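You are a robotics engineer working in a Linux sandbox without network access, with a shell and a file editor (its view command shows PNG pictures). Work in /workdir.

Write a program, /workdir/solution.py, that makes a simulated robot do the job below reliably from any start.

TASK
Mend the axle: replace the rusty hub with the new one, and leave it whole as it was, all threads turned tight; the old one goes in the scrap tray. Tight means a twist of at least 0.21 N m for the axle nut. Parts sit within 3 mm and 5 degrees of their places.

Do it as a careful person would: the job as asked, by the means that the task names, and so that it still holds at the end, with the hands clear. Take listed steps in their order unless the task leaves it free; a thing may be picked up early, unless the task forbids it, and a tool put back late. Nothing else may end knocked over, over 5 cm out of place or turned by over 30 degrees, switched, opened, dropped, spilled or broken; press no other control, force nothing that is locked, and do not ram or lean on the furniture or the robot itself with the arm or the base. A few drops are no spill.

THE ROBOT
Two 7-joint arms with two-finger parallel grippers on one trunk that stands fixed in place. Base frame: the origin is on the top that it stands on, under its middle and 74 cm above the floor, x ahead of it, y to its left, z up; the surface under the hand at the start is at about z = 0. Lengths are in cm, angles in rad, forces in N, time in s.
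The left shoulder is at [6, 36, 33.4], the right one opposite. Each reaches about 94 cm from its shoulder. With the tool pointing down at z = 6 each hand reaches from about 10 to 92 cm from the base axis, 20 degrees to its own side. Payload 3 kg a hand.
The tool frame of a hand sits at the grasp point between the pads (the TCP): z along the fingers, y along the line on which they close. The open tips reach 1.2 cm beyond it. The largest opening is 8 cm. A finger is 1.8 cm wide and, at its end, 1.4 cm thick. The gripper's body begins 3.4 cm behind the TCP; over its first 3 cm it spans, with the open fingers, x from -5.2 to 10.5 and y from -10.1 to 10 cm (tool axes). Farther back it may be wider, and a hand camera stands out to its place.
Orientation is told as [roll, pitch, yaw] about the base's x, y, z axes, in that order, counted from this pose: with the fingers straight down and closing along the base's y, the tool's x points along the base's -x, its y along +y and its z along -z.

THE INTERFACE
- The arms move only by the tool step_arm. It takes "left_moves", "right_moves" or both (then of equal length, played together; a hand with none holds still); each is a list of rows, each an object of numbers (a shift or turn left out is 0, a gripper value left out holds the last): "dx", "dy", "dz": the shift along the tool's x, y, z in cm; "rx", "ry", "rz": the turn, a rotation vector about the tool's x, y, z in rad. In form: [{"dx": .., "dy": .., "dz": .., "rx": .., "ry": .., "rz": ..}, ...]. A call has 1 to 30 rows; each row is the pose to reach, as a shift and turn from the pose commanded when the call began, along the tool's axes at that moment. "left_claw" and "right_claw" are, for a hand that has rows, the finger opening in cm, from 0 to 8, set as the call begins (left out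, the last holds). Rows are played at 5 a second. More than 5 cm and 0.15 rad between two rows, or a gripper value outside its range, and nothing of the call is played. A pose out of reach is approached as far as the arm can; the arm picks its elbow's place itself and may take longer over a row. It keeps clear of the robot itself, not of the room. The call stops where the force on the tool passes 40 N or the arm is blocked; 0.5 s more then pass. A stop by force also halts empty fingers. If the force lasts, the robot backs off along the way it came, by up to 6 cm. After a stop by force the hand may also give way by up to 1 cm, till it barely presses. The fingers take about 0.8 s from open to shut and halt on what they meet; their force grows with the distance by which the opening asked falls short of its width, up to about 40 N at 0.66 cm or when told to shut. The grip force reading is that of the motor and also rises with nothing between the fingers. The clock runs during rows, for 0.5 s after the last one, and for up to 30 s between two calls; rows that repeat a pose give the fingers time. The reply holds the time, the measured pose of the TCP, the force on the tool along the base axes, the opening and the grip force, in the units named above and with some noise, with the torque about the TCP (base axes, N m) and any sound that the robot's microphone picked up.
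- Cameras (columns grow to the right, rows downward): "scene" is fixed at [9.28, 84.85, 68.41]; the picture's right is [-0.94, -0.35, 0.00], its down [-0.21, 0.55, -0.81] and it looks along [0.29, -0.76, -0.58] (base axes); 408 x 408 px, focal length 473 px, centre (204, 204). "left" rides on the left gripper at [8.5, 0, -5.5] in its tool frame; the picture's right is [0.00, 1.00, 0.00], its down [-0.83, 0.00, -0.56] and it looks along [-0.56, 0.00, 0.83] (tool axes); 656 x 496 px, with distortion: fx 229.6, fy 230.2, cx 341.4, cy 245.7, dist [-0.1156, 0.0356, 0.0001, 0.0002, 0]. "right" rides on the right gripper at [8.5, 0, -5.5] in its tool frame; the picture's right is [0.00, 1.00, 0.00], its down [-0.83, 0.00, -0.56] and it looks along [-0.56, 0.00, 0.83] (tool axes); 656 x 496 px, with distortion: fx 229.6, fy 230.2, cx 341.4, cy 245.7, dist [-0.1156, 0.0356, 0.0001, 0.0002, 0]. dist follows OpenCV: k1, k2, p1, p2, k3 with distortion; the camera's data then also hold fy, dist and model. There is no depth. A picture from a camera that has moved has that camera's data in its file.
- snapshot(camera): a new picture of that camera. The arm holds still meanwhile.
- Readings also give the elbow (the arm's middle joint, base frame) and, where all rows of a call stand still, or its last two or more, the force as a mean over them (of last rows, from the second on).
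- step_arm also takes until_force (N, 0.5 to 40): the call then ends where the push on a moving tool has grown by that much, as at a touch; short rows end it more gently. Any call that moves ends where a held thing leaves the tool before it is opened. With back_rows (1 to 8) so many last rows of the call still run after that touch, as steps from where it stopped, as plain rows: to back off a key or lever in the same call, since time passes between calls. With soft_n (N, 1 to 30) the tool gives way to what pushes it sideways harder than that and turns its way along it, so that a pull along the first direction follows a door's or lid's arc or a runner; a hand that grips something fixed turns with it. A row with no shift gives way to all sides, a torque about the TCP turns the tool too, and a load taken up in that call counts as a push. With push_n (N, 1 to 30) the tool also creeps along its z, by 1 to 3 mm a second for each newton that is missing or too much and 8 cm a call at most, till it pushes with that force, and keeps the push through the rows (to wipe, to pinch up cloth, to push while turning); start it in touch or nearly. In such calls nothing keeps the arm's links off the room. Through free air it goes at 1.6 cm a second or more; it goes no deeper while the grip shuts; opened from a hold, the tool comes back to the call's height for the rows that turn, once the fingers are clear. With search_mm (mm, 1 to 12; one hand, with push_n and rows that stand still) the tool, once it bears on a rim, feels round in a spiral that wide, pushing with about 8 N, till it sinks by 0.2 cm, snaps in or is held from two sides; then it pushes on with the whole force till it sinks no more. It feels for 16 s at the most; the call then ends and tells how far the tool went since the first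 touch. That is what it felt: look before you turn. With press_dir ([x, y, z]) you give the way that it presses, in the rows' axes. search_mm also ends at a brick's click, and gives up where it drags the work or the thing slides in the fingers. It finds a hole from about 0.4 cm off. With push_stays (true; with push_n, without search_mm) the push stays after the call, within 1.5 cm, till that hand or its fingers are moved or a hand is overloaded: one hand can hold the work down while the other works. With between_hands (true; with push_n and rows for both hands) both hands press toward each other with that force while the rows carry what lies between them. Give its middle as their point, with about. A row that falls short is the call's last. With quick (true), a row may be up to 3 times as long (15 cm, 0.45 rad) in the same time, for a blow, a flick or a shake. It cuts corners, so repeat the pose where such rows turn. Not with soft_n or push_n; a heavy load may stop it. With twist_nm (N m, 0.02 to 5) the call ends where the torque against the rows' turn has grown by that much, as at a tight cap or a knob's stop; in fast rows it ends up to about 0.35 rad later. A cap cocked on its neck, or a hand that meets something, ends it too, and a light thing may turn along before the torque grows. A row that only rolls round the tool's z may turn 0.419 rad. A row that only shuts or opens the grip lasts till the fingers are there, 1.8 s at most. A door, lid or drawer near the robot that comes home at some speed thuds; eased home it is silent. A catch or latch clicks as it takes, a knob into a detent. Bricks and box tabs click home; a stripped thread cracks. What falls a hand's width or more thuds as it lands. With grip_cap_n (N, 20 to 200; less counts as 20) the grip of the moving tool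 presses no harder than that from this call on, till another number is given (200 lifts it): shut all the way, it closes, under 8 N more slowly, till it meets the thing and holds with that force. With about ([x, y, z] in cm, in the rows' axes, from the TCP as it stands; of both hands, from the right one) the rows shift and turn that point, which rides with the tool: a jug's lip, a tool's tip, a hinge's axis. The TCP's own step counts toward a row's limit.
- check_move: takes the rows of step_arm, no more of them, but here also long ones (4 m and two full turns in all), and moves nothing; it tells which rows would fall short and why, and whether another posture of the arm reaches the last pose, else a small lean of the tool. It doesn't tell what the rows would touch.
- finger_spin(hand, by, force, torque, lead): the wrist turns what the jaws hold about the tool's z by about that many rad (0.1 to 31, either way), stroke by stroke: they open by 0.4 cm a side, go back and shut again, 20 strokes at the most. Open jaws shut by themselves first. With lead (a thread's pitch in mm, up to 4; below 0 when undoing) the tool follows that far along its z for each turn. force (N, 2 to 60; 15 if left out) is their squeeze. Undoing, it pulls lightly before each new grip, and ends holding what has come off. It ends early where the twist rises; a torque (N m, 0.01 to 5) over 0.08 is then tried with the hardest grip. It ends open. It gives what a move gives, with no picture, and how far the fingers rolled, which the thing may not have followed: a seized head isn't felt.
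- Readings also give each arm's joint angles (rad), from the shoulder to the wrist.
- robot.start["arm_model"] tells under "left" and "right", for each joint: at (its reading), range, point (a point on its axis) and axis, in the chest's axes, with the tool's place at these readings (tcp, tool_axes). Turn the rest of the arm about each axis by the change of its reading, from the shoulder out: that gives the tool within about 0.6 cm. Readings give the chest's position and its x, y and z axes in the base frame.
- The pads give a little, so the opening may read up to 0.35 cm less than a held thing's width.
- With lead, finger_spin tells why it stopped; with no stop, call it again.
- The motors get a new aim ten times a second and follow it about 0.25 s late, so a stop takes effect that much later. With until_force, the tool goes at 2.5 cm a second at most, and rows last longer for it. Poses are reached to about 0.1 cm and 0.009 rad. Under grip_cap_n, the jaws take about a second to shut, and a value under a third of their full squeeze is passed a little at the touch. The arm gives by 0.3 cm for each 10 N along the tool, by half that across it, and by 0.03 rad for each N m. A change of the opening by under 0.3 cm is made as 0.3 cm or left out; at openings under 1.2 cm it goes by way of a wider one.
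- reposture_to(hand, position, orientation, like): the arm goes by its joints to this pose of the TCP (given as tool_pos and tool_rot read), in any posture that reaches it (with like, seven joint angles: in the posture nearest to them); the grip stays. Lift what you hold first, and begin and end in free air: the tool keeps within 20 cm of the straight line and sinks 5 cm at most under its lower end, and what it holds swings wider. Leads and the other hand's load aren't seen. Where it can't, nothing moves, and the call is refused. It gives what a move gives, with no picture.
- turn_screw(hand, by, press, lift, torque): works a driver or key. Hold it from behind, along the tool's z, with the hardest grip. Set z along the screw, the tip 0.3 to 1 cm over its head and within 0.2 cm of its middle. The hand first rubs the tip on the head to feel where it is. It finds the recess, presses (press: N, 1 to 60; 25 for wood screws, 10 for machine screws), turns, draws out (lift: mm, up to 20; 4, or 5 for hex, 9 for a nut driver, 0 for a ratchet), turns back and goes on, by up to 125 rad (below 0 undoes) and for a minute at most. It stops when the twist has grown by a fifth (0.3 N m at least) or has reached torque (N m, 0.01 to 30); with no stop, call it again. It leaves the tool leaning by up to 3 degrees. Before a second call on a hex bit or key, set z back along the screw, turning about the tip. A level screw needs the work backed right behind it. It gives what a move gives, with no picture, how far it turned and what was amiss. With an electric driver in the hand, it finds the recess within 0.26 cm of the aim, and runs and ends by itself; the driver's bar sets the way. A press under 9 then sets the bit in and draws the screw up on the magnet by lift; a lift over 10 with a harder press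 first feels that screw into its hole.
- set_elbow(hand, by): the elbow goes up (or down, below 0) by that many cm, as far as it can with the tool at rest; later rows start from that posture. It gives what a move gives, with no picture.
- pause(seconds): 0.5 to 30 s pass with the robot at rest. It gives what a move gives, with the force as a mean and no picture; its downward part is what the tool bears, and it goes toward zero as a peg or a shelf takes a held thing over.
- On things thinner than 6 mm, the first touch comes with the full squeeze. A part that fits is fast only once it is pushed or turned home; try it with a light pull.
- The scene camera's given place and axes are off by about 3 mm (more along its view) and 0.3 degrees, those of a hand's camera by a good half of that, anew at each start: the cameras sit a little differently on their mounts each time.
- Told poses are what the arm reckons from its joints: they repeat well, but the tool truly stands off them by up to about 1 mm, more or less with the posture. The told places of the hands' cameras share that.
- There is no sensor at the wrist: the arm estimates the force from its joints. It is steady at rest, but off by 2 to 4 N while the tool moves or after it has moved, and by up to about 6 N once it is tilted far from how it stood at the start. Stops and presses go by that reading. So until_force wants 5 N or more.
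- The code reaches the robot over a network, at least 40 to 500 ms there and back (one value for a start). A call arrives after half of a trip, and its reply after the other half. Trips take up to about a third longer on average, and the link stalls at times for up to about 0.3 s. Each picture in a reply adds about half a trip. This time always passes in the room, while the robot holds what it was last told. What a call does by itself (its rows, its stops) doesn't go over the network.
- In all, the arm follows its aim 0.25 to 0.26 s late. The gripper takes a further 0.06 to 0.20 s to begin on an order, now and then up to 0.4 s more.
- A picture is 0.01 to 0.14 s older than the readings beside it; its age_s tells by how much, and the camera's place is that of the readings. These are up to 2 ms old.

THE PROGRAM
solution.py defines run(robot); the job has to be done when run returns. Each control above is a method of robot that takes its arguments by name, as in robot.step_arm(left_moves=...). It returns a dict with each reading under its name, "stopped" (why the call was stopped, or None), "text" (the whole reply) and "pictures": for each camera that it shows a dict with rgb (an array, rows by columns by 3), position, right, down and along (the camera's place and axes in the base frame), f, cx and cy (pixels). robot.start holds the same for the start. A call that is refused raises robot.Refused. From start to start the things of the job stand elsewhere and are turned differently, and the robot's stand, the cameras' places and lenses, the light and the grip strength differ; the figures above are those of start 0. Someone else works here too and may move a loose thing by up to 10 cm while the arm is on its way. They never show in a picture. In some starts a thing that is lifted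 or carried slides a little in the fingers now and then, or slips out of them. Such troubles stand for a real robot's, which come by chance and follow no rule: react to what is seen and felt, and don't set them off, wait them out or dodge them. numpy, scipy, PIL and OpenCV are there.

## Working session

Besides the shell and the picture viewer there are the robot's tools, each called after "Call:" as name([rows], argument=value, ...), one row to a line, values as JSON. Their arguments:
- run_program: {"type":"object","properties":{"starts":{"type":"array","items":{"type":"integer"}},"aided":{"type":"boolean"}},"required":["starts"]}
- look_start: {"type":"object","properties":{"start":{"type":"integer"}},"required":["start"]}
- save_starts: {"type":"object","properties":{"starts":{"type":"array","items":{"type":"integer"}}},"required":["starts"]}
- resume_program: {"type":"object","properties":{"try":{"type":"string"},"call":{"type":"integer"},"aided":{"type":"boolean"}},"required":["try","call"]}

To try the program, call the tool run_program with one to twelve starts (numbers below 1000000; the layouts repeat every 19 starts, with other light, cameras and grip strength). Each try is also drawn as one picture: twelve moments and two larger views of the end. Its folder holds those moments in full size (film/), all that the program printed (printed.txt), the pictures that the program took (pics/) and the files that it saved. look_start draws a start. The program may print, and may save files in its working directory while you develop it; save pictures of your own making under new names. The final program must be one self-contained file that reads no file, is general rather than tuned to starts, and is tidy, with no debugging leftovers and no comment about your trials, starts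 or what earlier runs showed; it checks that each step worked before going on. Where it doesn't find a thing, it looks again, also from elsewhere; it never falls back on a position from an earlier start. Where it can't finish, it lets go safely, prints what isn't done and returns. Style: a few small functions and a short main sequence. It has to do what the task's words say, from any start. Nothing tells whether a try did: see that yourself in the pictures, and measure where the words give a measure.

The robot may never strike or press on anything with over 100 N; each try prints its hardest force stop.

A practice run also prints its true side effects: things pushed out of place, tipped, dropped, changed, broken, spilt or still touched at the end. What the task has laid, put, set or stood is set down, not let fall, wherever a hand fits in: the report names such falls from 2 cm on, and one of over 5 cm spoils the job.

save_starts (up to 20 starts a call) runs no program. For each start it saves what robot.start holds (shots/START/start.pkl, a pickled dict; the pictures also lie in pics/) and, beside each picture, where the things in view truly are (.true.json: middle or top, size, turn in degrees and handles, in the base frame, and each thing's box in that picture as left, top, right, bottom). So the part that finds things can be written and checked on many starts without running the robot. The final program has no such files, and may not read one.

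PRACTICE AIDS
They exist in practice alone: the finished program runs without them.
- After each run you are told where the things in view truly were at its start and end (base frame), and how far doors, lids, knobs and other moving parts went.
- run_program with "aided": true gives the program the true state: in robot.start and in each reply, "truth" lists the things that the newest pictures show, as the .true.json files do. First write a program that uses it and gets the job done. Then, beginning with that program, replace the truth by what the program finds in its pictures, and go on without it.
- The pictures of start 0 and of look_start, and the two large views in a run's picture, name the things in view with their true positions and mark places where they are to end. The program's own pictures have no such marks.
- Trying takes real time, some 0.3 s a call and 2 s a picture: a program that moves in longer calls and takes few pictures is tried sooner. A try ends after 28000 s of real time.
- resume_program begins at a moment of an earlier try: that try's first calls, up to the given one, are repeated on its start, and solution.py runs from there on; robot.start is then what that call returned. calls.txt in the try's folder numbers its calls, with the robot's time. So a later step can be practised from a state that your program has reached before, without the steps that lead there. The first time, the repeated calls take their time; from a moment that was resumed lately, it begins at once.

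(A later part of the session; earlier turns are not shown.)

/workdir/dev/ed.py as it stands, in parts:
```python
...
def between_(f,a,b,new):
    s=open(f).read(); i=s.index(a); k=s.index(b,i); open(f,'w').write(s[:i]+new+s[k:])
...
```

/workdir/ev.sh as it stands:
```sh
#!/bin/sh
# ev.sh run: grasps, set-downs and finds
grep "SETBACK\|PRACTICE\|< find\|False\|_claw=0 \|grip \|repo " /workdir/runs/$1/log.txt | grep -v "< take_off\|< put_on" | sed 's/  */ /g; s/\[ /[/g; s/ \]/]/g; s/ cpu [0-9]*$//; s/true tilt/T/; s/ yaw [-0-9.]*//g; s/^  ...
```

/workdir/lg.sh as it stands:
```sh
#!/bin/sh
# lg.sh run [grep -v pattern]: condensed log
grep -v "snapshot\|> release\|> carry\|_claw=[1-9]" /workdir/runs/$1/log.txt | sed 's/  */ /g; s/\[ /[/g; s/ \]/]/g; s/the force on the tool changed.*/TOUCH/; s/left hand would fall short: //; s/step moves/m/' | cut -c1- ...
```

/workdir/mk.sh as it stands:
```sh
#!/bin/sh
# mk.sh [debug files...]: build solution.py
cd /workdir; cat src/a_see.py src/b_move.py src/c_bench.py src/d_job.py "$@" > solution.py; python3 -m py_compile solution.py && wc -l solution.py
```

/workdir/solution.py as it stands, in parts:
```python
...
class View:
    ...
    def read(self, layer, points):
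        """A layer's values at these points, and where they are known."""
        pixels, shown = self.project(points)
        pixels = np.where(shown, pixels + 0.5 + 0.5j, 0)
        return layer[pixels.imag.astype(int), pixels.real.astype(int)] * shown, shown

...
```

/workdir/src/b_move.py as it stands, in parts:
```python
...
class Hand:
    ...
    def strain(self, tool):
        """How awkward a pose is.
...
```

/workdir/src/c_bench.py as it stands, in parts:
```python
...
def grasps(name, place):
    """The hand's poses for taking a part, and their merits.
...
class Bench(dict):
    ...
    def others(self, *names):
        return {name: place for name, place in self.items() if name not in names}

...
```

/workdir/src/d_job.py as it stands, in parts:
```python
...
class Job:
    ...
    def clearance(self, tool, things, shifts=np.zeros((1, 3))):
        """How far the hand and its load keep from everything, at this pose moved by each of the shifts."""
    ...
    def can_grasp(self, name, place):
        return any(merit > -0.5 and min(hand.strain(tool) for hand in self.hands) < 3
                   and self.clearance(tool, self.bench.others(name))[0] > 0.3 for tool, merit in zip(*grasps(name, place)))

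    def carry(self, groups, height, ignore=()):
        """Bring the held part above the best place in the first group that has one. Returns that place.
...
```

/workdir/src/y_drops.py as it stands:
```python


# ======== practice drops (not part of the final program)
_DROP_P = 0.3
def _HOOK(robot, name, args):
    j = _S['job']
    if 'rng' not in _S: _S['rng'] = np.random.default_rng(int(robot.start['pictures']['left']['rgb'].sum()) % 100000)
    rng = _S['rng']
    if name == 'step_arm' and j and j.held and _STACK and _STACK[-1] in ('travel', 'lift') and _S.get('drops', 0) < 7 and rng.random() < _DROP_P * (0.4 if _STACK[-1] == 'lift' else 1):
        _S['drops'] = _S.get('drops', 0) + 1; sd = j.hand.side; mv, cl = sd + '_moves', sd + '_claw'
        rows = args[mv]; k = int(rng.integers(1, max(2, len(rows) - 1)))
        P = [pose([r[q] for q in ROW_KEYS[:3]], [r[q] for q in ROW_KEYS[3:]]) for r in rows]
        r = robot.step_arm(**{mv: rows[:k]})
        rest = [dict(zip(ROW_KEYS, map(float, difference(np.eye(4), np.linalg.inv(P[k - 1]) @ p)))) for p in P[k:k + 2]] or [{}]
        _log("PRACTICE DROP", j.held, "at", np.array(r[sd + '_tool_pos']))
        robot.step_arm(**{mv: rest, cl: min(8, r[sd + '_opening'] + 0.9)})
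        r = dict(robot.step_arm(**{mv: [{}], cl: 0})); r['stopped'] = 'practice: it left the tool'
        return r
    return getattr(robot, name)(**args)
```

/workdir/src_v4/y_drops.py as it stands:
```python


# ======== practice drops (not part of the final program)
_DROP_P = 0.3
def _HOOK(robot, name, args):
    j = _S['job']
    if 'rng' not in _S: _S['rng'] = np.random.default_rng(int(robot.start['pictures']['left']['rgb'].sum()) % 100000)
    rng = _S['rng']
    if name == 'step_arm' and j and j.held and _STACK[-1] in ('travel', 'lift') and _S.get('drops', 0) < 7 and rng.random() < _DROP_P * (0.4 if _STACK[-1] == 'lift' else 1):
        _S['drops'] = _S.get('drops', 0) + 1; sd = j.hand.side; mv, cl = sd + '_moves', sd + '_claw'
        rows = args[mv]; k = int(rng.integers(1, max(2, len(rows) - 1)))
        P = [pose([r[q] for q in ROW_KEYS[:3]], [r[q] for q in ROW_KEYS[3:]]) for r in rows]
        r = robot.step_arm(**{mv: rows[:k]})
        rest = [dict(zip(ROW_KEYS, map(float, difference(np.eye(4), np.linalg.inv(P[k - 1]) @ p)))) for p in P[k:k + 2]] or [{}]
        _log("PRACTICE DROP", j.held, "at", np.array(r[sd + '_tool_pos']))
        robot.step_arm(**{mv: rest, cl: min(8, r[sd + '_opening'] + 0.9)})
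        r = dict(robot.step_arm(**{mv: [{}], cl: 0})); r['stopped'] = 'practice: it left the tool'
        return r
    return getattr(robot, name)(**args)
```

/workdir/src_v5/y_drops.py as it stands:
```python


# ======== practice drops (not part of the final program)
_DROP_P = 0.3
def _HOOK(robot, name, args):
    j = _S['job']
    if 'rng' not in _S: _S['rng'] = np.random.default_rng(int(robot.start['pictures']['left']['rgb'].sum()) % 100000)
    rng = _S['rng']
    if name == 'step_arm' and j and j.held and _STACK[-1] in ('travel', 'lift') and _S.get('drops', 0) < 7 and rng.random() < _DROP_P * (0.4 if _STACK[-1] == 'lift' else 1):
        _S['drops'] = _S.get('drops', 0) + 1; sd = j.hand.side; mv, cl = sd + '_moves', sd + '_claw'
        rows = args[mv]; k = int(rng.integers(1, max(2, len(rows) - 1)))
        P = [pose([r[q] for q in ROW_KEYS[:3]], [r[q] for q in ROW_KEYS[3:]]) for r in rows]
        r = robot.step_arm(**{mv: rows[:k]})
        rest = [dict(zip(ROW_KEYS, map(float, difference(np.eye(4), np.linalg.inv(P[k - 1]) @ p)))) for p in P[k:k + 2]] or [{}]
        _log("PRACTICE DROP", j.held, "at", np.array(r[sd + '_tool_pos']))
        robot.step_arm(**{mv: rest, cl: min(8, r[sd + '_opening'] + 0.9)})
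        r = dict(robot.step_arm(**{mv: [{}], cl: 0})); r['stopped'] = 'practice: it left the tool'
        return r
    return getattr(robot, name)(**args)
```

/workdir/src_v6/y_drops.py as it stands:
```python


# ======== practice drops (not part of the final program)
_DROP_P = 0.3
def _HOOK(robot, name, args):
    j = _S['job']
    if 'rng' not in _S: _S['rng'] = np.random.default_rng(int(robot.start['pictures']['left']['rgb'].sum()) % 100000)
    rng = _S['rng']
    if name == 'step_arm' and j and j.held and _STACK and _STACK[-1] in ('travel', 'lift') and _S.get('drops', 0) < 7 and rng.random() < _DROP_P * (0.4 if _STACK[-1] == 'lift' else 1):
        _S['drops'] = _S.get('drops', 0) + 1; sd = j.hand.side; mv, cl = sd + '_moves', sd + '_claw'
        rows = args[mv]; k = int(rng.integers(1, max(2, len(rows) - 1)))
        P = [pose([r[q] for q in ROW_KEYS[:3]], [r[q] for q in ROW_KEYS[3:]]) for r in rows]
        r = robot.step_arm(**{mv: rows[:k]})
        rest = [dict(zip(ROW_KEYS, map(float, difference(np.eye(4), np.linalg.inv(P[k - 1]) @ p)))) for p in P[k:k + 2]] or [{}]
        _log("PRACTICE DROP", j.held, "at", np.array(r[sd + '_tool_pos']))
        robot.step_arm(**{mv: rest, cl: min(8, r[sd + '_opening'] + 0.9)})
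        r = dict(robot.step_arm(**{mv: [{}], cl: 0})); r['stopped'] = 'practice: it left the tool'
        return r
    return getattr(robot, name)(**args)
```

```bash
cd /workdir && ./mk.sh && awk 'length>120{print FILENAME": "FNR": "$0}' src/[a-d]_*.py; python3 -m pyflakes solution.py 2>&1 | head; python3 - <<'E'
import ast,re
s=open('/workdir/solution.py').read(); t=ast.parse(s)
names=[n.name for n in ast.walk(t) if isinstance(n,(ast.FunctionDef,ast.ClassDef))]
names+=[x.id for n in t.body if isinstance(n,ast.Assign) for tg in n.targets for x in ast.walk(tg) if isinstance(x,ast.Name)]
names+=[a.asname or a.name for n in t.body if isinstance(n,(ast.Import,ast.ImportFrom)) for a in n.names]
print([n for n in names if len(re.findall(r'\b'+n+r'\b',s))<2])
print(sorted([(n.end_lineno-n.lineno+1,n.name) for n in ast.walk(t) if isinstance(n,ast.FunctionDef)])[::-1][:14])
print([n.name for n in ast.walk(t) if isinstance(n,ast.FunctionDef) and not ast.get_docstring(n)])
E
```

```text
1328 solution.py
src/d_job.py: 283:                    and self.clearance(tool, self.bench.others(name))[0] > 0.3 for tool, merit in zip(*grasps(name, place)))
python3.13: No module named pyflakes
['run']
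[(34, 'fit'), (21, 'survey'), (21, 'recognise'), (20, 'side_match'), (20, 'reach_for'), (20, 'grasps'), (19, 'outline'), (18, 'guesses'), (18, 'find'), (17, 'slide_on'), (17, 'put_on'), (17, 'free_spots'), (16, 'travel'), (16, 'take')]
['shifted', 'moved', 'heading', 'wrapped', 'grid', 'around', 'rim_points', 'middle', 'radius_of', 'tilt_of', 'upright', 'upended', 'run', '__init__', 'state', 'misfit', '__init__', 'open_ground', '__init__', 'note', 'look', 'stretch', 'moves', 'tangled', 'jaws', 'others', 'over_axle', 'on_axle', 'stack', 'seat', 'seated', 'in_tray', '__init__', 'can_grasp', 'take_off', 'scrap', 'put_on']
```

```bash
cd /workdir && cat > dev/e72.py <<'E'
exec(open('/workdir/dev/ed.py').read())
between_(D,'''    def can_grasp(self''','''    def carry(self''','''    def can_grasp(self, name, place):
        """Whether one of the best grasps would be easy with the part at this place."""
        tools = [tool for tool, merit in zip(*grasps(name, place)) if merit > -0.5]
        return any(min(hand.strain(tool) for hand in self.hands) < 3
                   and self.clearance(tool, self.bench.others(name))[0] > 0.3 for tool in tools)

''')
E
python3 dev/e72.py; ./mk.sh src/z_debug.py src/y_drops.py
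```

```text
1420 solution.py
```

Call:
run_program(starts=[133,134,135,136,137,138,139,140,141,142,143,144], aided=true)

```text
start 133: the program ran to its end; ended at 902 s after 280 calls; force stops 0; side effects: none; picture: runs/040_start133/film.png
truly, at the start (base frame, cm): new hub middle [38.3, 37.5, 2.6], turned 101.0 degrees; dust cap middle [35.0, 14.0, 13.7], turned -90.0 degrees; rusty hub middle [35.0, 14.0, 8.8], turned -90.0 degrees; scrap tray top [26.4, -10.0, 0.4], turned -105.0 degrees; wheel hub leaflet middle [62.7, 27.0, 13.3], turned -88.0 degrees
truly, at the end (base frame, cm): new hub middle [35.0, 14.0, 8.8], turned 88.0 degrees; dust cap middle [35.0, 14.0, 13.7], turned -79.0 degrees; rusty hub middle [26.5, -9.9, 3.0], turned -79.0 degrees; scrap tray top [26.4, -10.0, 0.4], turned -105.0 degrees; wheel hub leaflet middle [62.7, 27.0, 13.3], turned -88.0 degrees; scrap tray middle [26.4, -10.0, 1.8], turned -105.0 degrees
rusty hub: it slipped out of the fingers
spacer: it slipped out of the fingers
spacer: it slipped out of the fingers
The axle is mended.

start 134: the program ran to its end; ended at 1331 s after 637 calls; force stops 0; side effects: none; picture: runs/040_start134/film.png
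truly, at the start (base frame, cm): new hub middle [26.6, 41.8, 2.6], turned -60.0 degrees; dust cap middle [30.0, 9.0, 13.7], turned -90.0 degrees; rusty hub middle [30.0, 9.0, 8.8], turned -90.0 degrees; scrap tray top [19.1, -15.2, 0.4], turned -118.0 degrees; wheel hub leaflet middle [52.1, 39.7, 13.3], turned -86.0 degrees; rust loosener can middle [63.0, -34.0, 11.0], turned -110.0 degrees
truly, at the end (base frame, cm): new hub middle [30.0, 9.0, 8.8], turned 177.0 degrees; thrust spacer middle [29.9, 8.9, 13.4], turned -10.0 degrees; axle nut middle [42.1, -14.4, 0.7], turned -144.0 degrees; dust cap middle [47.1, 0.5, 2.2], turned -101.0 degrees; rusty hub middle [19.3, -15.3, 3.0], turned -125.0 degrees; scrap tray top [19.1, -15.2, 0.4], turned -118.0 degrees; wheel hub leaflet middle [51.9, 40.1, 13.3], turned -86.0 degrees; scrap tray middle [19.1, -15.2, 1.8], turned -118.0 degrees
spacer: it slipped out of the fingers
rusty hub: it slipped out of the fingers
new hub: it slipped out of the fingers
new hub: it slipped out of the fingers
spacer: it slipped out of the fingers
spacer: it slipped out of the fingers
spacer: it is no longer there
spacer: it is no longer there
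Stopped: the spacer was not found. Not done: put_on spacer, put_on nut, put_on cap

start 135: the program ran to its end; ended at 858 s after 299 calls; force stops 0; side effects: none; picture: runs/040_start135/film.png
truly, at the start (base frame, cm): new hub middle [39.6, 33.0, 2.6], turned -24.0 degrees; dust cap middle [35.0, 9.0, 13.7], turned -90.0 degrees; rusty hub middle [35.0, 9.0, 8.8], turned -90.0 degrees; scrap tray top [42.3, -19.9, 0.4], turned -56.0 degrees; wheel hub leaflet middle [62.2, 38.3, 13.3], turned -91.0 degrees; rust loosener can middle [68.0, -34.0, 11.0], turned -110.0 degrees; scrap tray middle [42.3, -19.9, 1.8], turned -56.0 degrees
truly, at the end (base frame, cm): new hub middle [35.0, 9.0, 8.8], turned -2.0 degrees; dust cap middle [35.0, 9.0, 13.7], turned -89.0 degrees; rusty hub middle [42.4, -20.0, 3.0], turned -146.0 degrees; scrap tray top [42.3, -19.9, 0.4], turned -56.0 degrees; scrap tray middle [42.3, -19.9, 1.8], turned -56.0 degrees; wheel hub leaflet middle [62.2, 38.3, 13.3], turned -91.0 degrees
rusty hub: it slipped out of the fingers
spacer: it is no longer there
nut: it slipped out of the fingers
cap: it slipped out of the fingers
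The axle is mended.

start 136: the program ran to its end; ended at 1164 s after 440 calls; force stops 0; side effects: none; picture: runs/040_start136/film.png
truly, at the start (base frame, cm): new hub middle [24.3, 32.6, 2.6], turned -122.0 degrees; dust cap middle [30.0, 9.0, 13.7], turned -90.0 degrees; rusty hub middle [30.0, 9.0, 8.8], turned -90.0 degrees; scrap tray top [41.4, -12.5, 0.4], turned -96.0 degrees; wheel hub leaflet middle [52.3, 32.8, 13.3], turned -85.0 degrees; scrap tray middle [41.4, -12.5, 1.8], turned -96.0 degrees
truly, at the end (base frame, cm): new hub middle [30.0, 9.0, 8.8], turned -179.0 degrees; thrust spacer middle [29.7, -3.0, 0.5], turned -64.0 degrees; axle nut middle [15.0, -9.8, 0.7], turned -75.0 degrees; dust cap middle [25.4, -11.3, 2.2], turned -78.0 degrees; rusty hub middle [41.7, -12.4, 3.0], turned -79.0 degrees; scrap tray top [41.8, -12.5, 0.4], turned -98.0 degrees; scrap tray middle [41.8, -12.5, 1.8], turned -98.0 degrees
nut: it slipped out of the fingers
spacer: it slipped out of the fingers
spacer: the fingers met something
spacer: the fingers met something
spacer: the fingers met something
spacer: it slipped out of the fingers
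spacer: the fingers met something
spacer: the fingers met something
spacer: the hand met something
spacer: the hand met something
spacer: the hand met something
Stopped: it did not work in several tries. Not done: put_on spacer, put_on nut, put_on cap

start 137: the program ran to its end; ended at 1288 s after 456 calls; force stops 0; side effects: none; picture: runs/040_start137/film.png
truly, at the start (base frame, cm): new hub middle [38.5, 22.7, 2.6], turned 46.0 degrees; dust cap middle [35.0, 4.0, 13.7], turned -90.0 degrees; rusty hub middle [35.0, 4.0, 8.8], turned -90.0 degrees; scrap tray top [31.2, -23.7, 0.4], turned -57.0 degrees; rust loosener can middle [68.0, -39.0, 11.0], turned -110.0 degrees; brake cleaner can middle [69.0, -48.0, 9.8], turned -78.0 degrees; wheel hub leaflet middle [59.4, 27.6, 13.3], turned -88.0 degrees; oil bottle middle [68.0, -69.0, 11.2], turned -82.0 degrees
truly, at the end (base frame, cm): new hub middle [35.0, 4.0, 8.8], turned 93.0 degrees; dust cap middle [35.0, 4.0, 13.7], turned -135.0 degrees; rusty hub middle [31.2, -23.8, 3.0], turned -79.0 degrees; scrap tray top [31.2, -23.7, 0.4], turned -57.0 degrees; scrap tray middle [31.2, -23.7, 1.8], turned -57.0 degrees; wheel hub leaflet middle [59.5, 27.6, 13.3], turned -87.0 degrees
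spacer: it slipped out of the fingers
new hub: it slipped out of the fingers
nut: it slipped out of the fingers
nut: the hand met something
nut: it slipped out of the fingers
nut: it slipped out of the fingers
nut: it slipped out of the fingers
cap: it slipped out of the fingers
The axle is mended.

start 138: the program ran to its end; ended at 636 s after 372 calls; force stops 0; side effects: none; picture: runs/040_start138/film.png
truly, at the start (base frame, cm): new hub middle [44.6, 18.3, 2.6], turned -105.0 degrees; dust cap middle [27.6, 6.4, 13.7], turned -135.0 degrees; rusty hub middle [27.6, 6.4, 8.8], turned -135.0 degrees; scrap tray top [24.2, -17.2, 0.4], turned -100.0 degrees; wheel hub leaflet middle [63.6, 4.7, 13.3], turned -133.0 degrees; washer fluid pitcher middle [40.3, 58.7, 7.5], turned -130.0 degrees
truly, at the end (base frame, cm): new hub middle [44.6, 18.4, 2.6], turned -105.0 degrees; thrust spacer middle [27.6, 6.4, 11.9], turned -135.0 degrees; axle nut middle [27.6, 6.4, 13.0], turned -135.0 degrees; dust cap middle [38.9, 12.1, 2.3], turned -140.0 degrees; rusty hub middle [27.6, 6.4, 8.8], turned -135.0 degrees; scrap tray top [24.2, -17.2, 0.4], turned -100.0 degrees; wheel hub leaflet middle [63.6, 4.7, 13.3], turned -133.0 degrees; scrap tray middle [24.2, -17.2, 1.8], turned -100.0 degrees
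cap: it slipped out of the fingers
cap: the fingers met something
cap: the fingers met something
cap: the fingers met something
cap: the fingers met something
cap: the fingers met something
cap: the fingers met something
cap: the fingers met something
cap: the fingers met something
cap: the hand met something
Stopped: it did not work in several tries. Not done: take_off cap, take_off nut, take_off spacer, scrap rusty hub, put_on new hub, put_on spacer, put_on nut, put_on cap

start 139: the program ran to its end; ended at 1193 s after 507 calls; force stops 0; side effects: none; picture: runs/040_start139/film.png
truly, at the start (base frame, cm): new hub middle [35.5, 29.2, 2.6], turned -89.0 degrees; dust cap middle [30.0, 9.0, 13.7], turned -90.0 degrees; rusty hub middle [30.0, 9.0, 8.8], turned -90.0 degrees; wheel hub leaflet middle [57.4, 33.7, 13.3], turned -96.0 degrees; rust loosener can middle [63.0, -34.0, 11.0], turned -110.0 degrees
truly, at the end (base frame, cm): new hub middle [30.0, 9.0, 8.8], turned 178.0 degrees; thrust spacer middle [44.4, -22.1, 0.5], turned 33.0 degrees; axle nut middle [50.2, -15.0, 0.7], turned -123.0 degrees; dust cap middle [45.2, -1.6, 2.2], turned -85.0 degrees; rusty hub middle [25.1, -15.8, 3.0], turned -145.0 degrees; scrap tray top [25.2, -15.8, 0.4], turned -60.0 degrees; scrap tray middle [25.2, -15.8, 1.8], turned -60.0 degrees; rust loosener can middle [63.0, -33.9, 11.0], turned -112.0 degrees
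nut: it slipped out of the fingers
new hub: it slipped out of the fingers
new hub: it slipped out of the fingers
spacer: it slipped out of the fingers
spacer: it slipped out of the fingers
spacer: the fingers met something
spacer: the fingers met something
spacer: the arm did not get there
spacer: it slipped out of the fingers
spacer: the arm did not get there
spacer: the rows must be a list of 1 to 30 entries
spacer: the rows must be a list of 1 to 30 entries
spacer: the rows must be a list of 1 to 30 entries
Stopped: it did not work in several tries. Not done: put_on spacer, put_on nut, put_on cap

start 140: the program ran to its end; ended at 615 s after 346 calls; force stops 0; side effects: none; picture: runs/040_start140/film.png
truly, at the start (base frame, cm): new hub middle [29.5, 34.3, 2.6], turned 39.0 degrees; dust cap middle [30.0, 9.0, 13.7], turned -90.0 degrees; rusty hub middle [30.0, 9.0, 8.8], turned -90.0 degrees; scrap tray top [35.9, -15.4, 0.4], turned -102.0 degrees; wheel hub leaflet middle [55.4, 32.7, 13.3], turned -94.0 degrees; rust loosener can middle [63.0, -34.0, 11.0], turned -110.0 degrees; scrap tray middle [35.9, -15.4, 1.8], turned -102.0 degrees
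truly, at the end (base frame, cm): new hub middle [29.5, 34.3, 2.6], turned 39.0 degrees; thrust spacer middle [30.0, 9.0, 11.9], turned -90.0 degrees; axle nut middle [30.0, 9.0, 13.0], turned -90.0 degrees; dust cap middle [51.1, 6.8, 2.2], turned 157.0 degrees; rusty hub middle [30.0, 9.0, 8.8], turned -90.0 degrees; scrap tray top [35.9, -15.4, 0.4], turned -102.0 degrees; wheel hub leaflet middle [55.4, 32.7, 13.3], turned -94.0 degrees; scrap tray middle [35.9, -15.4, 1.8], turned -102.0 degrees
cap: it slipped out of the fingers
cap: it slipped out of the fingers
cap: it slipped out of the fingers
cap: it slipped out of the fingers
cap: the arm did not get there
cap: it slipped out of the fingers
cap: it slipped out of the fingers
Stopped: it did not work in several tries. Not done: take_off cap, take_off nut, take_off spacer, scrap rusty hub, put_on new hub, put_on spacer, put_on nut, put_on cap

start 141: the program ran to its end; ended at 1098 s after 467 calls; force stops 0; side effects: none; picture: runs/040_start141/film.png
truly, at the start (base frame, cm): new hub middle [17.5, 20.6, 2.6], turned 36.0 degrees; dust cap middle [35.0, 14.0, 13.7], turned -90.0 degrees; rusty hub middle [35.0, 14.0, 8.8], turned -90.0 degrees; scrap tray top [32.5, -15.8, 0.4], turned -91.0 degrees; rust loosener can middle [68.0, -29.0, 11.0], turned -110.0 degrees; wheel hub leaflet middle [61.5, 40.9, 13.3], turned -83.0 degrees; brake cleaner can middle [69.0, -38.0, 9.8], turned -78.0 degrees
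truly, at the end (base frame, cm): 
spacer: it slipped out of the fingers
rusty hub: it slipped out of the fingers
new hub: it slipped out of the fingers
new hub: it slipped out of the fingers
new hub: it is no longer there
new hub: it slipped out of the fingers
new hub: it slipped out of the fingers
new hub: it slipped out of the fingers
new hub: it slipped out of the fingers
Stopped: it did not work in several tries. Not done: put_on new hub, put_on spacer, put_on nut, put_on cap

start 142: the program ran to its end; ended at 1189 s after 498 calls; force stops 0; side effects: none; picture: runs/040_start142/film.png
truly, at the start (base frame, cm): new hub middle [33.5, 40.9, 2.6], turned 100.0 degrees; dust cap middle [30.0, 19.0, 13.7], turned -90.0 degrees; rusty hub middle [30.0, 19.0, 8.8], turned -90.0 degrees; scrap tray top [19.9, -10.1, 0.4], turned -121.0 degrees; wheel hub leaflet middle [56.3, 30.8, 13.3], turned -89.0 degrees
truly, at the end (base frame, cm): new hub middle [30.0, 19.0, 8.8], turned -2.0 degrees; dust cap middle [30.0, 19.0, 13.7], turned -12.0 degrees; rusty hub middle [20.0, -10.0, 3.0], turned -55.0 degrees; scrap tray top [19.9, -10.1, 0.4], turned -121.0 degrees; wheel hub leaflet middle [56.3, 30.8, 13.3], turned -89.0 degrees; scrap tray middle [19.9, -10.1, 1.8], turned -121.0 degrees
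cap: it slipped out of the fingers
cap: it slipped out of the fingers
spacer: it slipped out of the fingers
rusty hub: it slipped out of the fingers
rusty hub: it slipped out of the fingers
spacer: it slipped out of the fingers
spacer: it slipped out of the fingers
The axle is mended.

start 143: the program ran to its end; ended at 958 s after 365 calls; force stops 0; side effects: none; picture: runs/040_start143/film.png
truly, at the start (base frame, cm): new hub middle [15.7, 11.3, 2.6], turned 114.0 degrees; dust cap middle [35.0, 4.0, 13.7], turned -90.0 degrees; rusty hub middle [35.0, 4.0, 8.8], turned -90.0 degrees; scrap tray top [27.1, -25.7, 0.4], turned -72.0 degrees; rust loosener can middle [68.0, -39.0, 11.0], turned -110.0 degrees; brake cleaner can middle [69.0, -48.0, 9.8], turned -78.0 degrees; wheel hub leaflet middle [53.1, 39.7, 13.3], turned -76.0 degrees; oil bottle middle [68.0, -69.0, 11.2], turned -82.0 degrees
truly, at the end (base frame, cm): new hub middle [33.1, 16.0, 3.3], turned 17.0 degrees; thrust spacer middle [54.0, -13.3, 0.5], turned -101.0 degrees; axle nut middle [46.1, -12.1, 0.7], turned -102.0 degrees; dust cap middle [53.9, 0.5, 2.2], turned -79.0 degrees; rusty hub middle [27.0, -25.7, 3.0], turned -12.0 degrees; scrap tray top [27.1, -25.7, 0.4], turned -72.0 degrees; wheel hub leaflet middle [53.1, 40.2, 13.3], turned -76.0 degrees
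new hub: it slipped out of the fingers
new hub: the arm did not get there
new hub: it is no longer there
new hub: it slipped out of the fingers
new hub: the fingers met something
new hub: the fingers met something
new hub: the fingers met something
new hub: it is no longer there
new hub: the fingers met something
Stopped: it did not work in several tries. Not done: put_on new hub, put_on spacer, put_on nut, put_on cap

start 144: the program ran to its end; ended at 1076 s after 445 calls; force stops 0; side effects: none; picture: runs/040_start144/film.png
truly, at the start (base frame, cm): new hub middle [32.0, 32.1, 2.6], turned 7.0 degrees; dust cap middle [35.0, 14.0, 13.7], turned -90.0 degrees; rusty hub middle [35.0, 14.0, 8.8], turned -90.0 degrees; scrap tray top [24.1, -15.2, 0.4], turned -120.0 degrees; wheel hub leaflet middle [58.5, 48.4, 13.3], turned -89.0 degrees; rust loosener can middle [68.0, -29.0, 11.0], turned -110.0 degrees
truly, at the end (base frame, cm): new hub middle [52.4, 13.8, 2.6], turned 71.0 degrees; thrust spacer middle [53.5, -7.5, 0.5], turned -125.0 degrees; axle nut middle [53.6, 2.9, 0.7], turned -64.0 degrees; dust cap middle [41.7, -2.6, 2.2], turned -79.0 degrees; rusty hub middle [23.9, -15.4, 3.0], turned -147.0 degrees; wheel hub leaflet middle [58.5, 48.4, 13.3], turned -89.0 degrees
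new hub: it is no longer there
new hub: it slipped out of the fingers
new hub: it slipped out of the fingers
new hub: it slipped out of the fingers
new hub: it slipped out of the fingers
new hub: it slipped out of the fingers
new hub: it slipped out of the fingers
Stopped: it did not work in several tries. Not done: put_on new hub, put_on spacer, put_on nut, put_on cap
```

```bash
cd /workdir; for s in 134 136 138; do echo "== $s"; ./ev.sh 040_start$s 135 | tail -n 19; done
```

```text
== 134
270 GRASP [42.12 -9.37 5.37] [-0.12 0.41 -1.11] op 5.19 
274 grip new hub True e=0.71 at [29.8 9.07 18.61] tilt 1 ERR [0. -0.03 0.01] T 2
289 GRASP [51.54 -11.45 1.36] [-0. 0. -0.59] op 3.42 
292 PRACTICE DROP spacer at [37.12 1.72 13.21]
294 SETBACK it slipped out of the fingers
353 < find spacer [36.96 1.75 1.37] tilt 0 ERR [-0.14 0.05 -0.13] T 0
361 GRASP [36.9 1.8 2.54] [0. -0.4 2.36] op 3.43 
365 grip spacer True e=0.78 at [38.82 -22.52 1.87] tilt 0 ERR [-0.28 -0.02 -0.03] T 0
379 GRASP [39.12 -22.52 1.28] [0.01 0. -1.38] op 3.43 
383 PRACTICE DROP spacer at [29.84 8.95 18.98]
385 SETBACK it slipped out of the fingers
390 repo [59.96 24.01 42.97] [0. -0. 0.] op 1.6 q [0.5 -0. -0.3 1.9 -0. 1.3 0.2] 
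460 < find spacer [30.09 8.56 12.26] tilt 0 ERR [0.19 -0.34 -1.14] T 26
470 measure spacer False m=0.26 at [30.04 8.52 12.78] tilt 0 ERR [0.14 -0.38 -0.62] T 26
470 SETBACK it is no longer there
477 measure spacer False m=0.16 at [30.07 8.61 12.7] tilt 0 ERR [0.17 -0.29 -0.7] T 26
477 SETBACK it is no longer there
482 repo [59.97 23.99 43.02] [0. -0. -0.] op 7.98 q [0.2 -0. 0. 1.9 -0. 1.3 0.2] 
636 SETBACK the spacer was not found
== 136
235 repo [59.96 24. 43.] [-0. 0. 0.] op 8.0 q [0.3 -0. -0.1 1.9 0. 1.3 0.2] 
248 < find spacer [27.71 -3.45 0.45] tilt 0 ERR [0.01 0.05 -0.05] T 180
263 SETBACK the fingers met something
280 < find spacer [27.66 -3.42 0.44] tilt 0 ERR [-0.04 0.08 -0.06] T 180
297 GRASPR [27.63 -3.42 1.32] [0. 0. 1.96] op 3.42 
300 PRACTICE DROP spacer at [32.45 -1.03 8.38]
302 SETBACK it slipped out of the fingers
320 < find spacer [29.7 -2.99 0.42] tilt 0 ERR [-0. 0.01 -0.08] T 0
334 SETBACK the fingers met something
339 repo [60.03 24. 42.96] [0. 0. 0.] op 8.0 q [0.1 -0. 0.1 1.8 -0. 1.3 0.2] 
352 < find spacer [29.71 -2.99 0.43] tilt 0 ERR [0.01 0.01 -0.07] T 0
363 SETBACK the fingers met something
368 repo [60. 24.03 43.04] [0. -0. 0.] op 8.0 q [-0.1 -0. 0.3 1.9 0. 1.3 0.2] 
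382 < find spacer [29.71 -3. 0.45] tilt 0 ERR [0.01 0. -0.05] T 0
394 SETBACK the hand met something
408 SETBACK the hand met something
413 repo [59.96 24.04 43.02] [-0. 0. -0.] op 8.0 q [0.1 -0. 0.1 1.8 0. 1.3 0.2] 
426 < find spacer [29.69 -3. 0.44] tilt 0 ERR [-0.01 -0. -0.06] T 0
439 SETBACK the hand met something
== 138
86 SETBACK the fingers met something
104 SETBACK the fingers met something
109 repo [59.99 23.98 42.98] [0. -0. -0.] op 7.98 q [-0.1 -0. 0.3 1.9 0. 1.3 0.2] 
122 < find cap [38.83 12.05 2.27] tilt 90 ERR [-0.07 -0.05 -0.03] T 89
139 SETBACK the fingers met something
144 repo [59.93 23.98 43.07] [-0. 0. -0.] op 7.98 q [-0.2 -0. 0.4 1.9 0. 1.3 0.2] 
157 < find cap [38.69 12.16 2.27] tilt 90 ERR [-0.21 0.06 -0.03] T 89
173 SETBACK the fingers met something
178 repo [60.02 24.02 43.03] [-0. 0. 0.] op 7.98 q [-0.3 -0. 0.5 1.9 0. 1.3 0.2] 
190 < find cap [38.7 12.13 2.26] tilt 90 ERR [-0.2 0.03 -0.04] T 89
211 SETBACK the fingers met something
231 < find cap [38.73 12.18 2.3] tilt 90 ERR [-0.17 0.08 -0.] T 89
254 SETBACK the fingers met something
274 < find cap [38.7 12.15 2.28] tilt 90 ERR [-0.2 0.05 -0.02] T 89
295 SETBACK the fingers met something
315 < find cap [38.71 12.13 2.28] tilt 90 ERR [-0.19 0.03 -0.02] T 89
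335 SETBACK the fingers met something
355 < find cap [38.69 12.15 2.27] tilt 90 ERR [-0.21 0.05 -0.03] T 89
371 SETBACK the hand met something
```

```bash
cd /workdir && for s in 139 140 141 143 144; do echo "== $s"; ./ev.sh 040_start$s 125 | grep -v "slipped\|grip " | tail -n 14; done
```

```text
== 139
311 repo [59.98 24.07 42.96] [-0.01 -0. 0.] op 1.6 q [-0.2 -0. 0.5 1.9 0. 1.3 0.2] 
346 < find spacer [43.1 35.84 0.38] tilt 0 ERR [-0.1 0.04 -0.12] T 0
357 SETBACK the fingers met something
368 repo [59.96 23.99 43.] [0. -0.01 -0.] op 6.35 q [0.5 -0. -0.3 1.9 -0. 1.3 0.2] 
375 SETBACK the fingers met something
381 repo [59.98 23.99 42.97] [0. 0. 0.] op 7.95 q [0.4 -0. -0.2 1.9 -0. 1.3 0.2] 
401 < find spacer [43.15 35.83 0.31] tilt 0 ERR [-0.05 0.03 -0.19] T 0
418 SETBACK the arm did not get there
432 GRASP [43.14 35.87 1.57] [-0. 0.9 -2.76] op 3.4 
440 PRACTICE DROP spacer at [48.5 -1.43 7.07]
447 repo [60. 23.96 42.96] [-0. 0. -0.] op 1.6 q [0.1 -0. 0.1 1.9 0. 1.3 0.2] 
464 < find spacer [57.08 -2.69 0.34] tilt 0 ERR [-0.02 0.11 -0.16] T 180
477 GRASPR [57.25 -2.86 1.68] [-0. -0.4 -0.79] op 3.45 
481 SETBACK the arm did not get there
== 140
193 repo [60.02 23.95 42.96] [0. 0. -0.01] op 5.71 q [0.1 -0. 0.1 1.8 0. 1.3 0.2] 
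208 < find cap [47.96 0.73 2.37] tilt 90 ERR [-0.04 -0.27 -0.03] T 90
217 GRASP [48. 0.9 2.39] [0. 0.12 -1.44] op 4.54 
243 < find cap [38.97 47.69 2.27] tilt 90 ERR [-0.03 -0.01 -0.13] T 90
251 GRASP [39.28 47.53 2.16] [0. -0.14 -0.68] op 4.57 
256 SETBACK the arm did not get there
276 repo [60.02 24. 42.99] [0. 0. 0.] op 7.45 q [0. -0. 0.2 1.9 0. 1.3 0.2] 
285 GRASP [33.87 62.27 2.38] [-0. -0.4 2.54] op 4.54 
289 PRACTICE DROP cap at [36.87 55.14 4.09]
296 repo [60.02 23.97 43.] [0. 0. 0.] op 5.99 q [-0.1 -0. 0.3 1.8 0. 1.3 0.2] 
309 < find cap [37.82 52.48 2.37] tilt 90 ERR [0.12 -0.22 -0.03] T 90
322 GRASP [37.84 52.28 2.03] [0. 0.12 -1.14] op 4.57 
327 PRACTICE DROP cap at [49.01 -2.41 17.01]
345 < find cap [51.08 6.77 2.31] tilt 180 ERR [-0.02 -0.03 0.11] T 180
== 141
334 < find new hub [40.79 55.65 2.51] tilt 180 ERR [-0.01 0.05 -0.09] T 180
343 GRASP [40.8 55.71 5.28] [0. -0.4 -1.23] op 5.98 
344 PRACTICE DROP new hub at [40.67 55.6 6.56]
351 repo [59.98 23.96 43.08] [0. -0. 0.] op 1.6 q [-0.1 -0. 0.4 1.9 0. 1.3 0.2] 
364 < find new hub [40.81 55.43 2.5] tilt 180 ERR [0.01 -0.17 -0.1] T 180
373 GRASP [40.78 55.48 5.24] [0. -0.4 -0.63] op 5.98 
381 repo [60.01 23.96 43.04] [-0. 0. -0.] op 4.72 q [-0.1 -0. 0.3 1.8 0. 1.3 0.2] 
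395 < find new hub [47.17 43.18 2.51] tilt 180 ERR [-0.03 0.08 -0.09] T 180
404 GRASP [47.25 43.19 5.09] [0. -0.4 0.06] op 5.96 
418 measure new hub False m=0.08 at [39.53 51.99 6.05] tilt 90 ERR [-0.17 0.19 3.45] T 180
434 < find new hub [39.62 51.92 2.53] tilt 180 ERR [-0.08 0.12 -0.07] T 180
442 GRASP [39.53 51.94 5.22] [0. 0.9 2.15] op 5.94 
452 measure new hub False m=0.11 at [39.57 52.01 6.1] tilt 90 ERR [0.07 -0.19 -0.] T 138
466 < find new hub [39.39 52.36 2.53] tilt 180 ERR [-0.11 0.16 -3.57] T 138
== 143
274 repo [59.92 23.96 43.02] [-0. -0. 0.] op 1.6 q [0.5 -0. -0.3 1.9 -0. 1.3 0.2] 
287 < find new hub [32.92 16.54 2.97] tilt 180 ERR [-0.08 0.54 -0.33] T 161
292 SETBACK the fingers met something
300 SETBACK the fingers met something
305 repo [60.02 23.95 42.99] [0. 0. 0.] op 8.0 q [0.1 -0. 0.1 1.9 0. 1.3 0.2] 
317 < find new hub [32.97 16.58 2.93] tilt 180 ERR [-0.13 0.58 -0.37] T 161
323 SETBACK the fingers met something
327 repo [60.01 24. 42.96] [0. 0. 0.] op 8.0 q [0.2 -0. 0. 1.9 0. 1.3 0.2] 
339 < find new hub [32.99 16.59 2.94] tilt 180 ERR [-0.11 0.59 -0.36] T 161
342 measure new hub False m=0.15 at [32.99 16.59 2.94] tilt 180 ERR [-0.11 0.59 -0.36] T 161
342 SETBACK it is no longer there
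347 repo [60.02 24.01 42.97] [0. 0. -0.] op 8.0 q [0.3 -0. -0.1 1.8 -0. 1.3 0.2] 
359 < find new hub [32.99 16.58 2.96] tilt 180 ERR [-0.11 0.58 -0.34] T 161
364 SETBACK the fingers met something
== 144
320 GRASP [55.74 13.94 5.25] [-0. 0.9 -1.15] op 5.93 
330 measure new hub False m=0.13 at [52.03 13.91 6.1] tilt 90 ERR [3.03 0.01 3.5] T 180
345 < find new hub [49.03 13.98 2.46] tilt 180 ERR [0.03 0.08 -0.14] T 180
353 GRASP [49.11 13.91 5.21] [-0. 0.9 -0.45] op 5.93 
358 PRACTICE DROP new hub at [50.58 15.97 8.36]
365 repo [59.98 24.03 42.98] [-0. 0.01 0.] op 1.6 q [0.1 -0. 0.2 1.8 0. 1.3 0.2] 
378 < find new hub [52.75 13.54 2.47] tilt 180 ERR [3.75 -0.36 -0.13] T 180
385 GRASP [52.8 13.47 5.16] [-0. 0.9 -0.77] op 5.97 
389 PRACTICE DROP new hub at [54.02 12.7 7.99]
397 repo [59.93 24.01 42.95] [0.01 0. -0.01] op 1.6 q [0. -0. 0.2 1.9 0. 1.3 0.2] 
410 < find new hub [50.56 13.64 2.47] tilt 180 ERR [1.56 -0.26 -0.13] T 180
418 GRASP [50.57 13.57 5.18] [-0. 0.9 -0.79] op 5.97 
429 measure new hub False m=-0.28 at [52.03 14.05 6.1] tilt 90 ERR [-0.37 0.25 3.5] T 180
444 < find new hub [52.39 13.89 2.48] tilt 180 ERR [-0.01 0.09 -0.12] T 180
```

```bash
cd /workdir && ./lg.sh 040_start139 210 | awk '$1>=347 && $1<=357 || $1>=478' | grep -v "> check\|axle \[\|> take\|> put_on"; echo; ./lg.sh 040_start140 200 | awk '$1>=252 && $1<=258'
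```

```text
347 886.5 stepR moves=2 [32. -60.07 47.96] [-0. 0. -0.7] F [1. 1. -1.] op 8.0 
349 887.6 check: NO row 5, 6 (row 5: joint 5 at its end (1 is at the shoulder); short by 0.3 cm and 0.157 rad; no clear po
350 887.6 check: NO row 5, 6 (row 5: the arm would meet the robot's body; short by 0.9 cm and 0.524 rad; another posture o
352 894.3 m=24 [41.27 45.32 28.] [0. 0.58 -2.05] F [0. -1. 1.] op 6.35 q [-0.1 -0.6 -0.1 2.9 -0.9 0.7 -1.5] 
353 898.8 m=14 [43.09 35.81 12.55] [0.01 0.9 2.75] F [1. 0. 2.] op 6.35 q [1.2 -1.1 -1.9 2.8 -2.9 0.3 -1.8] 
354 899.9 set_ by=20 [43.09 35.82 12.55] [0.01 0.9 2.75] F [1. 0. 2.] op 6.35 q [1.2 -1.1 -1.9 2.8 -2.9 0.3 -1.8] 
355 904.7 m=20 force=8 [43.16 35.82 4.03] [0.01 0.9 2.75] F [1. 1. 3.] op 6.35 q [1.1 -1.5 -2.3 2.7 -2.9 0.4 -2.3] 
356 904.7 measure spacer True m=0.64 at [43.13 35.8 0.36] yaw 112 tilt 0 ERR [-0.07 0. -0.14] true tilt 0 yaw -84.0
357 907.4 m=7 force=8 [43.21 36.04 2.] [0. 0.9 2.75] F [0. 1. 3.] op 6.35 the arm was blocked (forearm on something outside); the comm
357 907.4 SETBACK the fingers met something
357 907.4 > recover spacer 
478 1157.5 stepR moves=2 [57.35 -2.86 3.18] [-0. -0.4 -0.79] F [1. -1. -3.] op 3.45 
478 1157.5 > set_down spacer 
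480 1164.2 stepR moves=24 [48.76 -17.37 4.63] [-0. -0.4 1.33] F [2. 1. -0.] op 3.45 q [0.3 0.6 -0.2 2.2 -1.9 -0.5 0.8] 
481 1166.2 stepR moves=8 [45.54 -20.73 2.99] [-0.01 -0.4 1.94] F [2. 0. -2.] op 3.45 right hand out of reach, approached as far as the arm can: r 
481 1166.2 SETBACK the arm did not get there
481 1166.2 > recover spacer 
482 1167.5 stepR moves=2 [45.44 -20.75 4.47] [-0.02 -0.4 1.94] F [2. 2. -1.] op 3.45 
483 1168.5 stepR moves=11 [45.44 -20.75 4.47] [-0.02 -0.4 1.94] F [2. 2. -1.] op 3.45 right hand out of reach, approached as far as the arm can: r 
484 1169.5 stepR moves=24 [45.44 -20.74 4.54] [-0.03 -0.39 1.96] F [3. -0. -1.] op 3.45 q [-0.2 0.7 0.4 2. -2.9 -0.6 1.] right hand out of reach, approached as far as the arm can: r 
485 1169.5 > recover spacer 
486 1171.0 stepR moves=2 [45.26 -20.69 5.92] [-0.04 -0.39 1.97] F [3. 0. -3.] op 3.45 
486 1171.0 > set_down spacer 
487 1171.0 check: NO right hand would fall short: row 1, 2 (row 1: joint 5, 6 at its end (1 is at the shoulder); short by 3.1 cm and 0.209 rad; another
488 1171.0 check: NO right hand would fall short: row 1, 2 (row 1: joint 5, 6 at its end (1 is at the shoulder); short by 3.1 cm and 0.611 rad; another
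489 1171.0 check: NO right hand would fall short: row 1, 2, 3 (row 1: joint 5, 6 at its end (1 is at the shoulder); short by 1.5 cm and 0.489 rad; anot
491 1174.5 stepR moves=4 [44.55 -21.98 3.21] [0.01 -0.4 1.77] F [4. 1. -0.] op 3.45 
492 1174.5 grip spacer True e=0.88 change [-0.01 -0.03 -0.01 -0. 0. 0.] at [44.53 -21.99 2.03] yaw -56 tilt 1 ERR [0.03 0.11 0.03] true tilt 179 yaw 34.0
493 1176.2 stepR moves=2 [44.52 -21.95 2.82] [-0.01 -0.4 1.76] F [2. 0. -0.] op 3.45 
494 1178.9 stepR moves=14 force=8 [44.41 -21.97 1.69] [-0. -0.4 1.76] F [2. -0. 0.] op 3.45 q [-0.1 0.7 0.2 2.1 -2.5 -0.5 0.8] TOUCH
496 1181.5 stepR moves=3 [44.49 -21.97 4.21] [-0. -0.4 1.76] F [2. 0. -1.] op 5.05 
497 1181.5 measure spacer True m=0.91 at [44.46 -21.99 0.51] yaw -56 tilt 0 ERR [0.06 0.11 0.01] true tilt 180 yaw 33.0
498 1181.5 measure spacer True m=0.91 at [44.47 -22.01 0.51] yaw -56 tilt 0 ERR [0.07 0.09 0.01] true tilt 180 yaw 33.0
499 1183.9 stepR moves=11 [44.36 -21.94 9.91] [-0.01 -0.4 1.76] F [1. 2. 0.] op 5.05 right hand out of reach, approached as far as the arm can: r 
500 1184.9 stepR moves=24 [44.38 -21.93 9.91] [-0.01 -0.4 1.78] F [2. 2. -0.] op 5.05 q [-0.3 0.6 0.5 2.1 -2.9 -0.6 1.2] right hand out of reach, approached as far as the arm can: r 
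501 1184.9 > recover spacer 
503 1188.8 stepR moves=2 [44.34 -21.95 10.41] [-0.03 -0.4 1.79] F [4. 0. -2.] op 6.65 
504 1190.5 stepR moves=10 [44.26 -21.86 10.41] [-0.03 -0.4 1.79] F [4. 0. -1.] op 6.65 right hand out of reach, approached as far as the arm can: r 
505 1191.5 stepR moves=24 [44.26 -21.88 10.42] [-0.03 -0.4 1.8] F [3. 0. -1.] op 6.65 q [-0.3 0.5 0.5 2.1 -2.9 -0.6 1.2] right hand out of reach, approached as far as the arm can: r 
507 1192.8 stepR moves=9 [44.09 -21.84 11.23] [-0.04 -0.4 1.81] F [1. 1. -1.] op 6.65 right hand out of reach, approached as far as the arm can: r 
507 1192.8 END cpu 117.370314546

252 432.1 m=2 [39.23 47.55 3.67] [0. -0.14 -0.68] F [-1. 0. -1.] op 4.57 
252 432.1 > set_down cap 
254 439.7 m=24 [51.33 28.08 32.95] [0. -0.26 0.86] F [-0. 0. 2.] op 4.55 q [-0.2 -0.3 0.4 2.5 -0.1 0.9 1.2] 
255 444.8 m=24 [50.92 3.43 23.07] [0.01 -0.37 2.23] F [0. 0. 0.] op 4.55 q [-1.5 -1.7 1.2 1.7 1.3 2.1 2.1] left hand out of reach, approached as far as the arm can: ro 
256 445.8 m=6 [50.88 3.46 23.15] [0. -0.37 2.23] F [0. 1. 0.] op 4.55 left hand out of reach, approached as far as the arm can: ro 
256 445.8 SETBACK the arm did not get there
256 445.8 > recover cap 
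257 446.9 m=2 [50.88 3.46 24.61] [0. -0.37 2.23] F [0. -0. 1.] op 4.55 
257 446.9 > set_down cap 
258 446.9 check: NO row 2, 3, 4, 5, 6, 7, 8, 9 (row 2: the arm would meet the robot's body; short by 2.3 cm and 0.646 rad;
```

```bash
cd /workdir && grep -h -A0 "PRACTICE DROP new hub\|< find new hub" runs/03[78]_*/log.txt runs/040_*/log.txt | sed 's/  */ /g' | awk '/DROP/{d=$0} /find/{if(d){sub(/.*at /,"",d); t=$0; sub(/.*true tilt /,"",t); sub(/ .*/,"",t); p=$0; sub(/.*None at /,"",p); sub(/ yaw.*/,"",p); if(t>20) print d,"->",p,t; else n++}; d=""} END{print n,"upright"}'; echo natural; for r in 033_start82 033_start94 034_start79 039_start119; do grep -h "left the tool\|< find new hub" runs/$r/log.txt | sed 's/  */ /g' | cut -c1-110; done
```

```text
[38.18 14.56 12.86] -> [38.35 14.66 3.67] 28
[34.63 19.72 14.36] -> [34.19 19.2 3.65] 29
[47.67 13.46 10.03] -> [46.58 13.54 3.61] 26
[47.56 13.42 9.54] -> [46.25 13.4 3.63] 27
29 upright
natural
122 360.5 step moves=24 [33.89 22.59 13.42] [-0.01 0.65 -1.57] F [-0. 1. 2.] op 0.0 q [ 0.4 -0.1 0.3 2.7 -0.6 
139 385.5 < find new hub None at [34.7 24.71 2.65] yaw 1 tilt 0 ERR [0.1 0.01 0.05] true tilt 0 yaw -89.0 cpu 
124 386.2 step moves=10 [11.13 19.04 41.85] [-0.01 0.64 -0.12] F [ 1. -1. -2.] op 1.23 heard: thud the held th
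155 441.0 < find new hub None at [19.99 17.46 2.72] yaw 44 tilt 0 ERR [-0.01 -0.04 0.12] true tilt 0 yaw 44.0 
196 532.2 step moves=24 [41.41 47.64 24.76] [-0. 0.64 0.66] F [-1. 0. -2.] op 0.03 q [-0.2 -0. -0.2 2.3 0.2 1.
213 557.0 < find new hub None at [40.37 53.79 2.67] yaw 33 tilt 0 ERR [-0.03 -0.11 0.07] true tilt 0 yaw 123.0
 60 298.2 step moves=24 [ 26.36 -21.09 6.13] [ 0. -0. -0.78] F [-2. -0. -1.] op 0.0 q [-1.3 -0.7 2.5 2. 0.7 0.
133 429.1 step moves=21 [25.76 26.24 10.33] [ 0. 0.66 -0.85] F [-1. -2. -0.] op 0.0 q [ 0.4 -0.1 0.1 2.9 -0.2 
165 489.9 < find new hub None at [25.63 29.56 2.66] yaw 51 tilt 0 ERR [0.03 0.06 0.06] true tilt 0 yaw -129.0 
151 474.9 step moves=22 [42.97 16.45 11.66] [ 0. 0.66 -1.72] F [2. 1. 0.] op 0.0 q [ 0.3 0.2 0.4 2.4 -0.8 1. -
166 501.2 < find new hub None at [44.2 18.65 2.63] yaw 75 tilt 0 cpu 44
```

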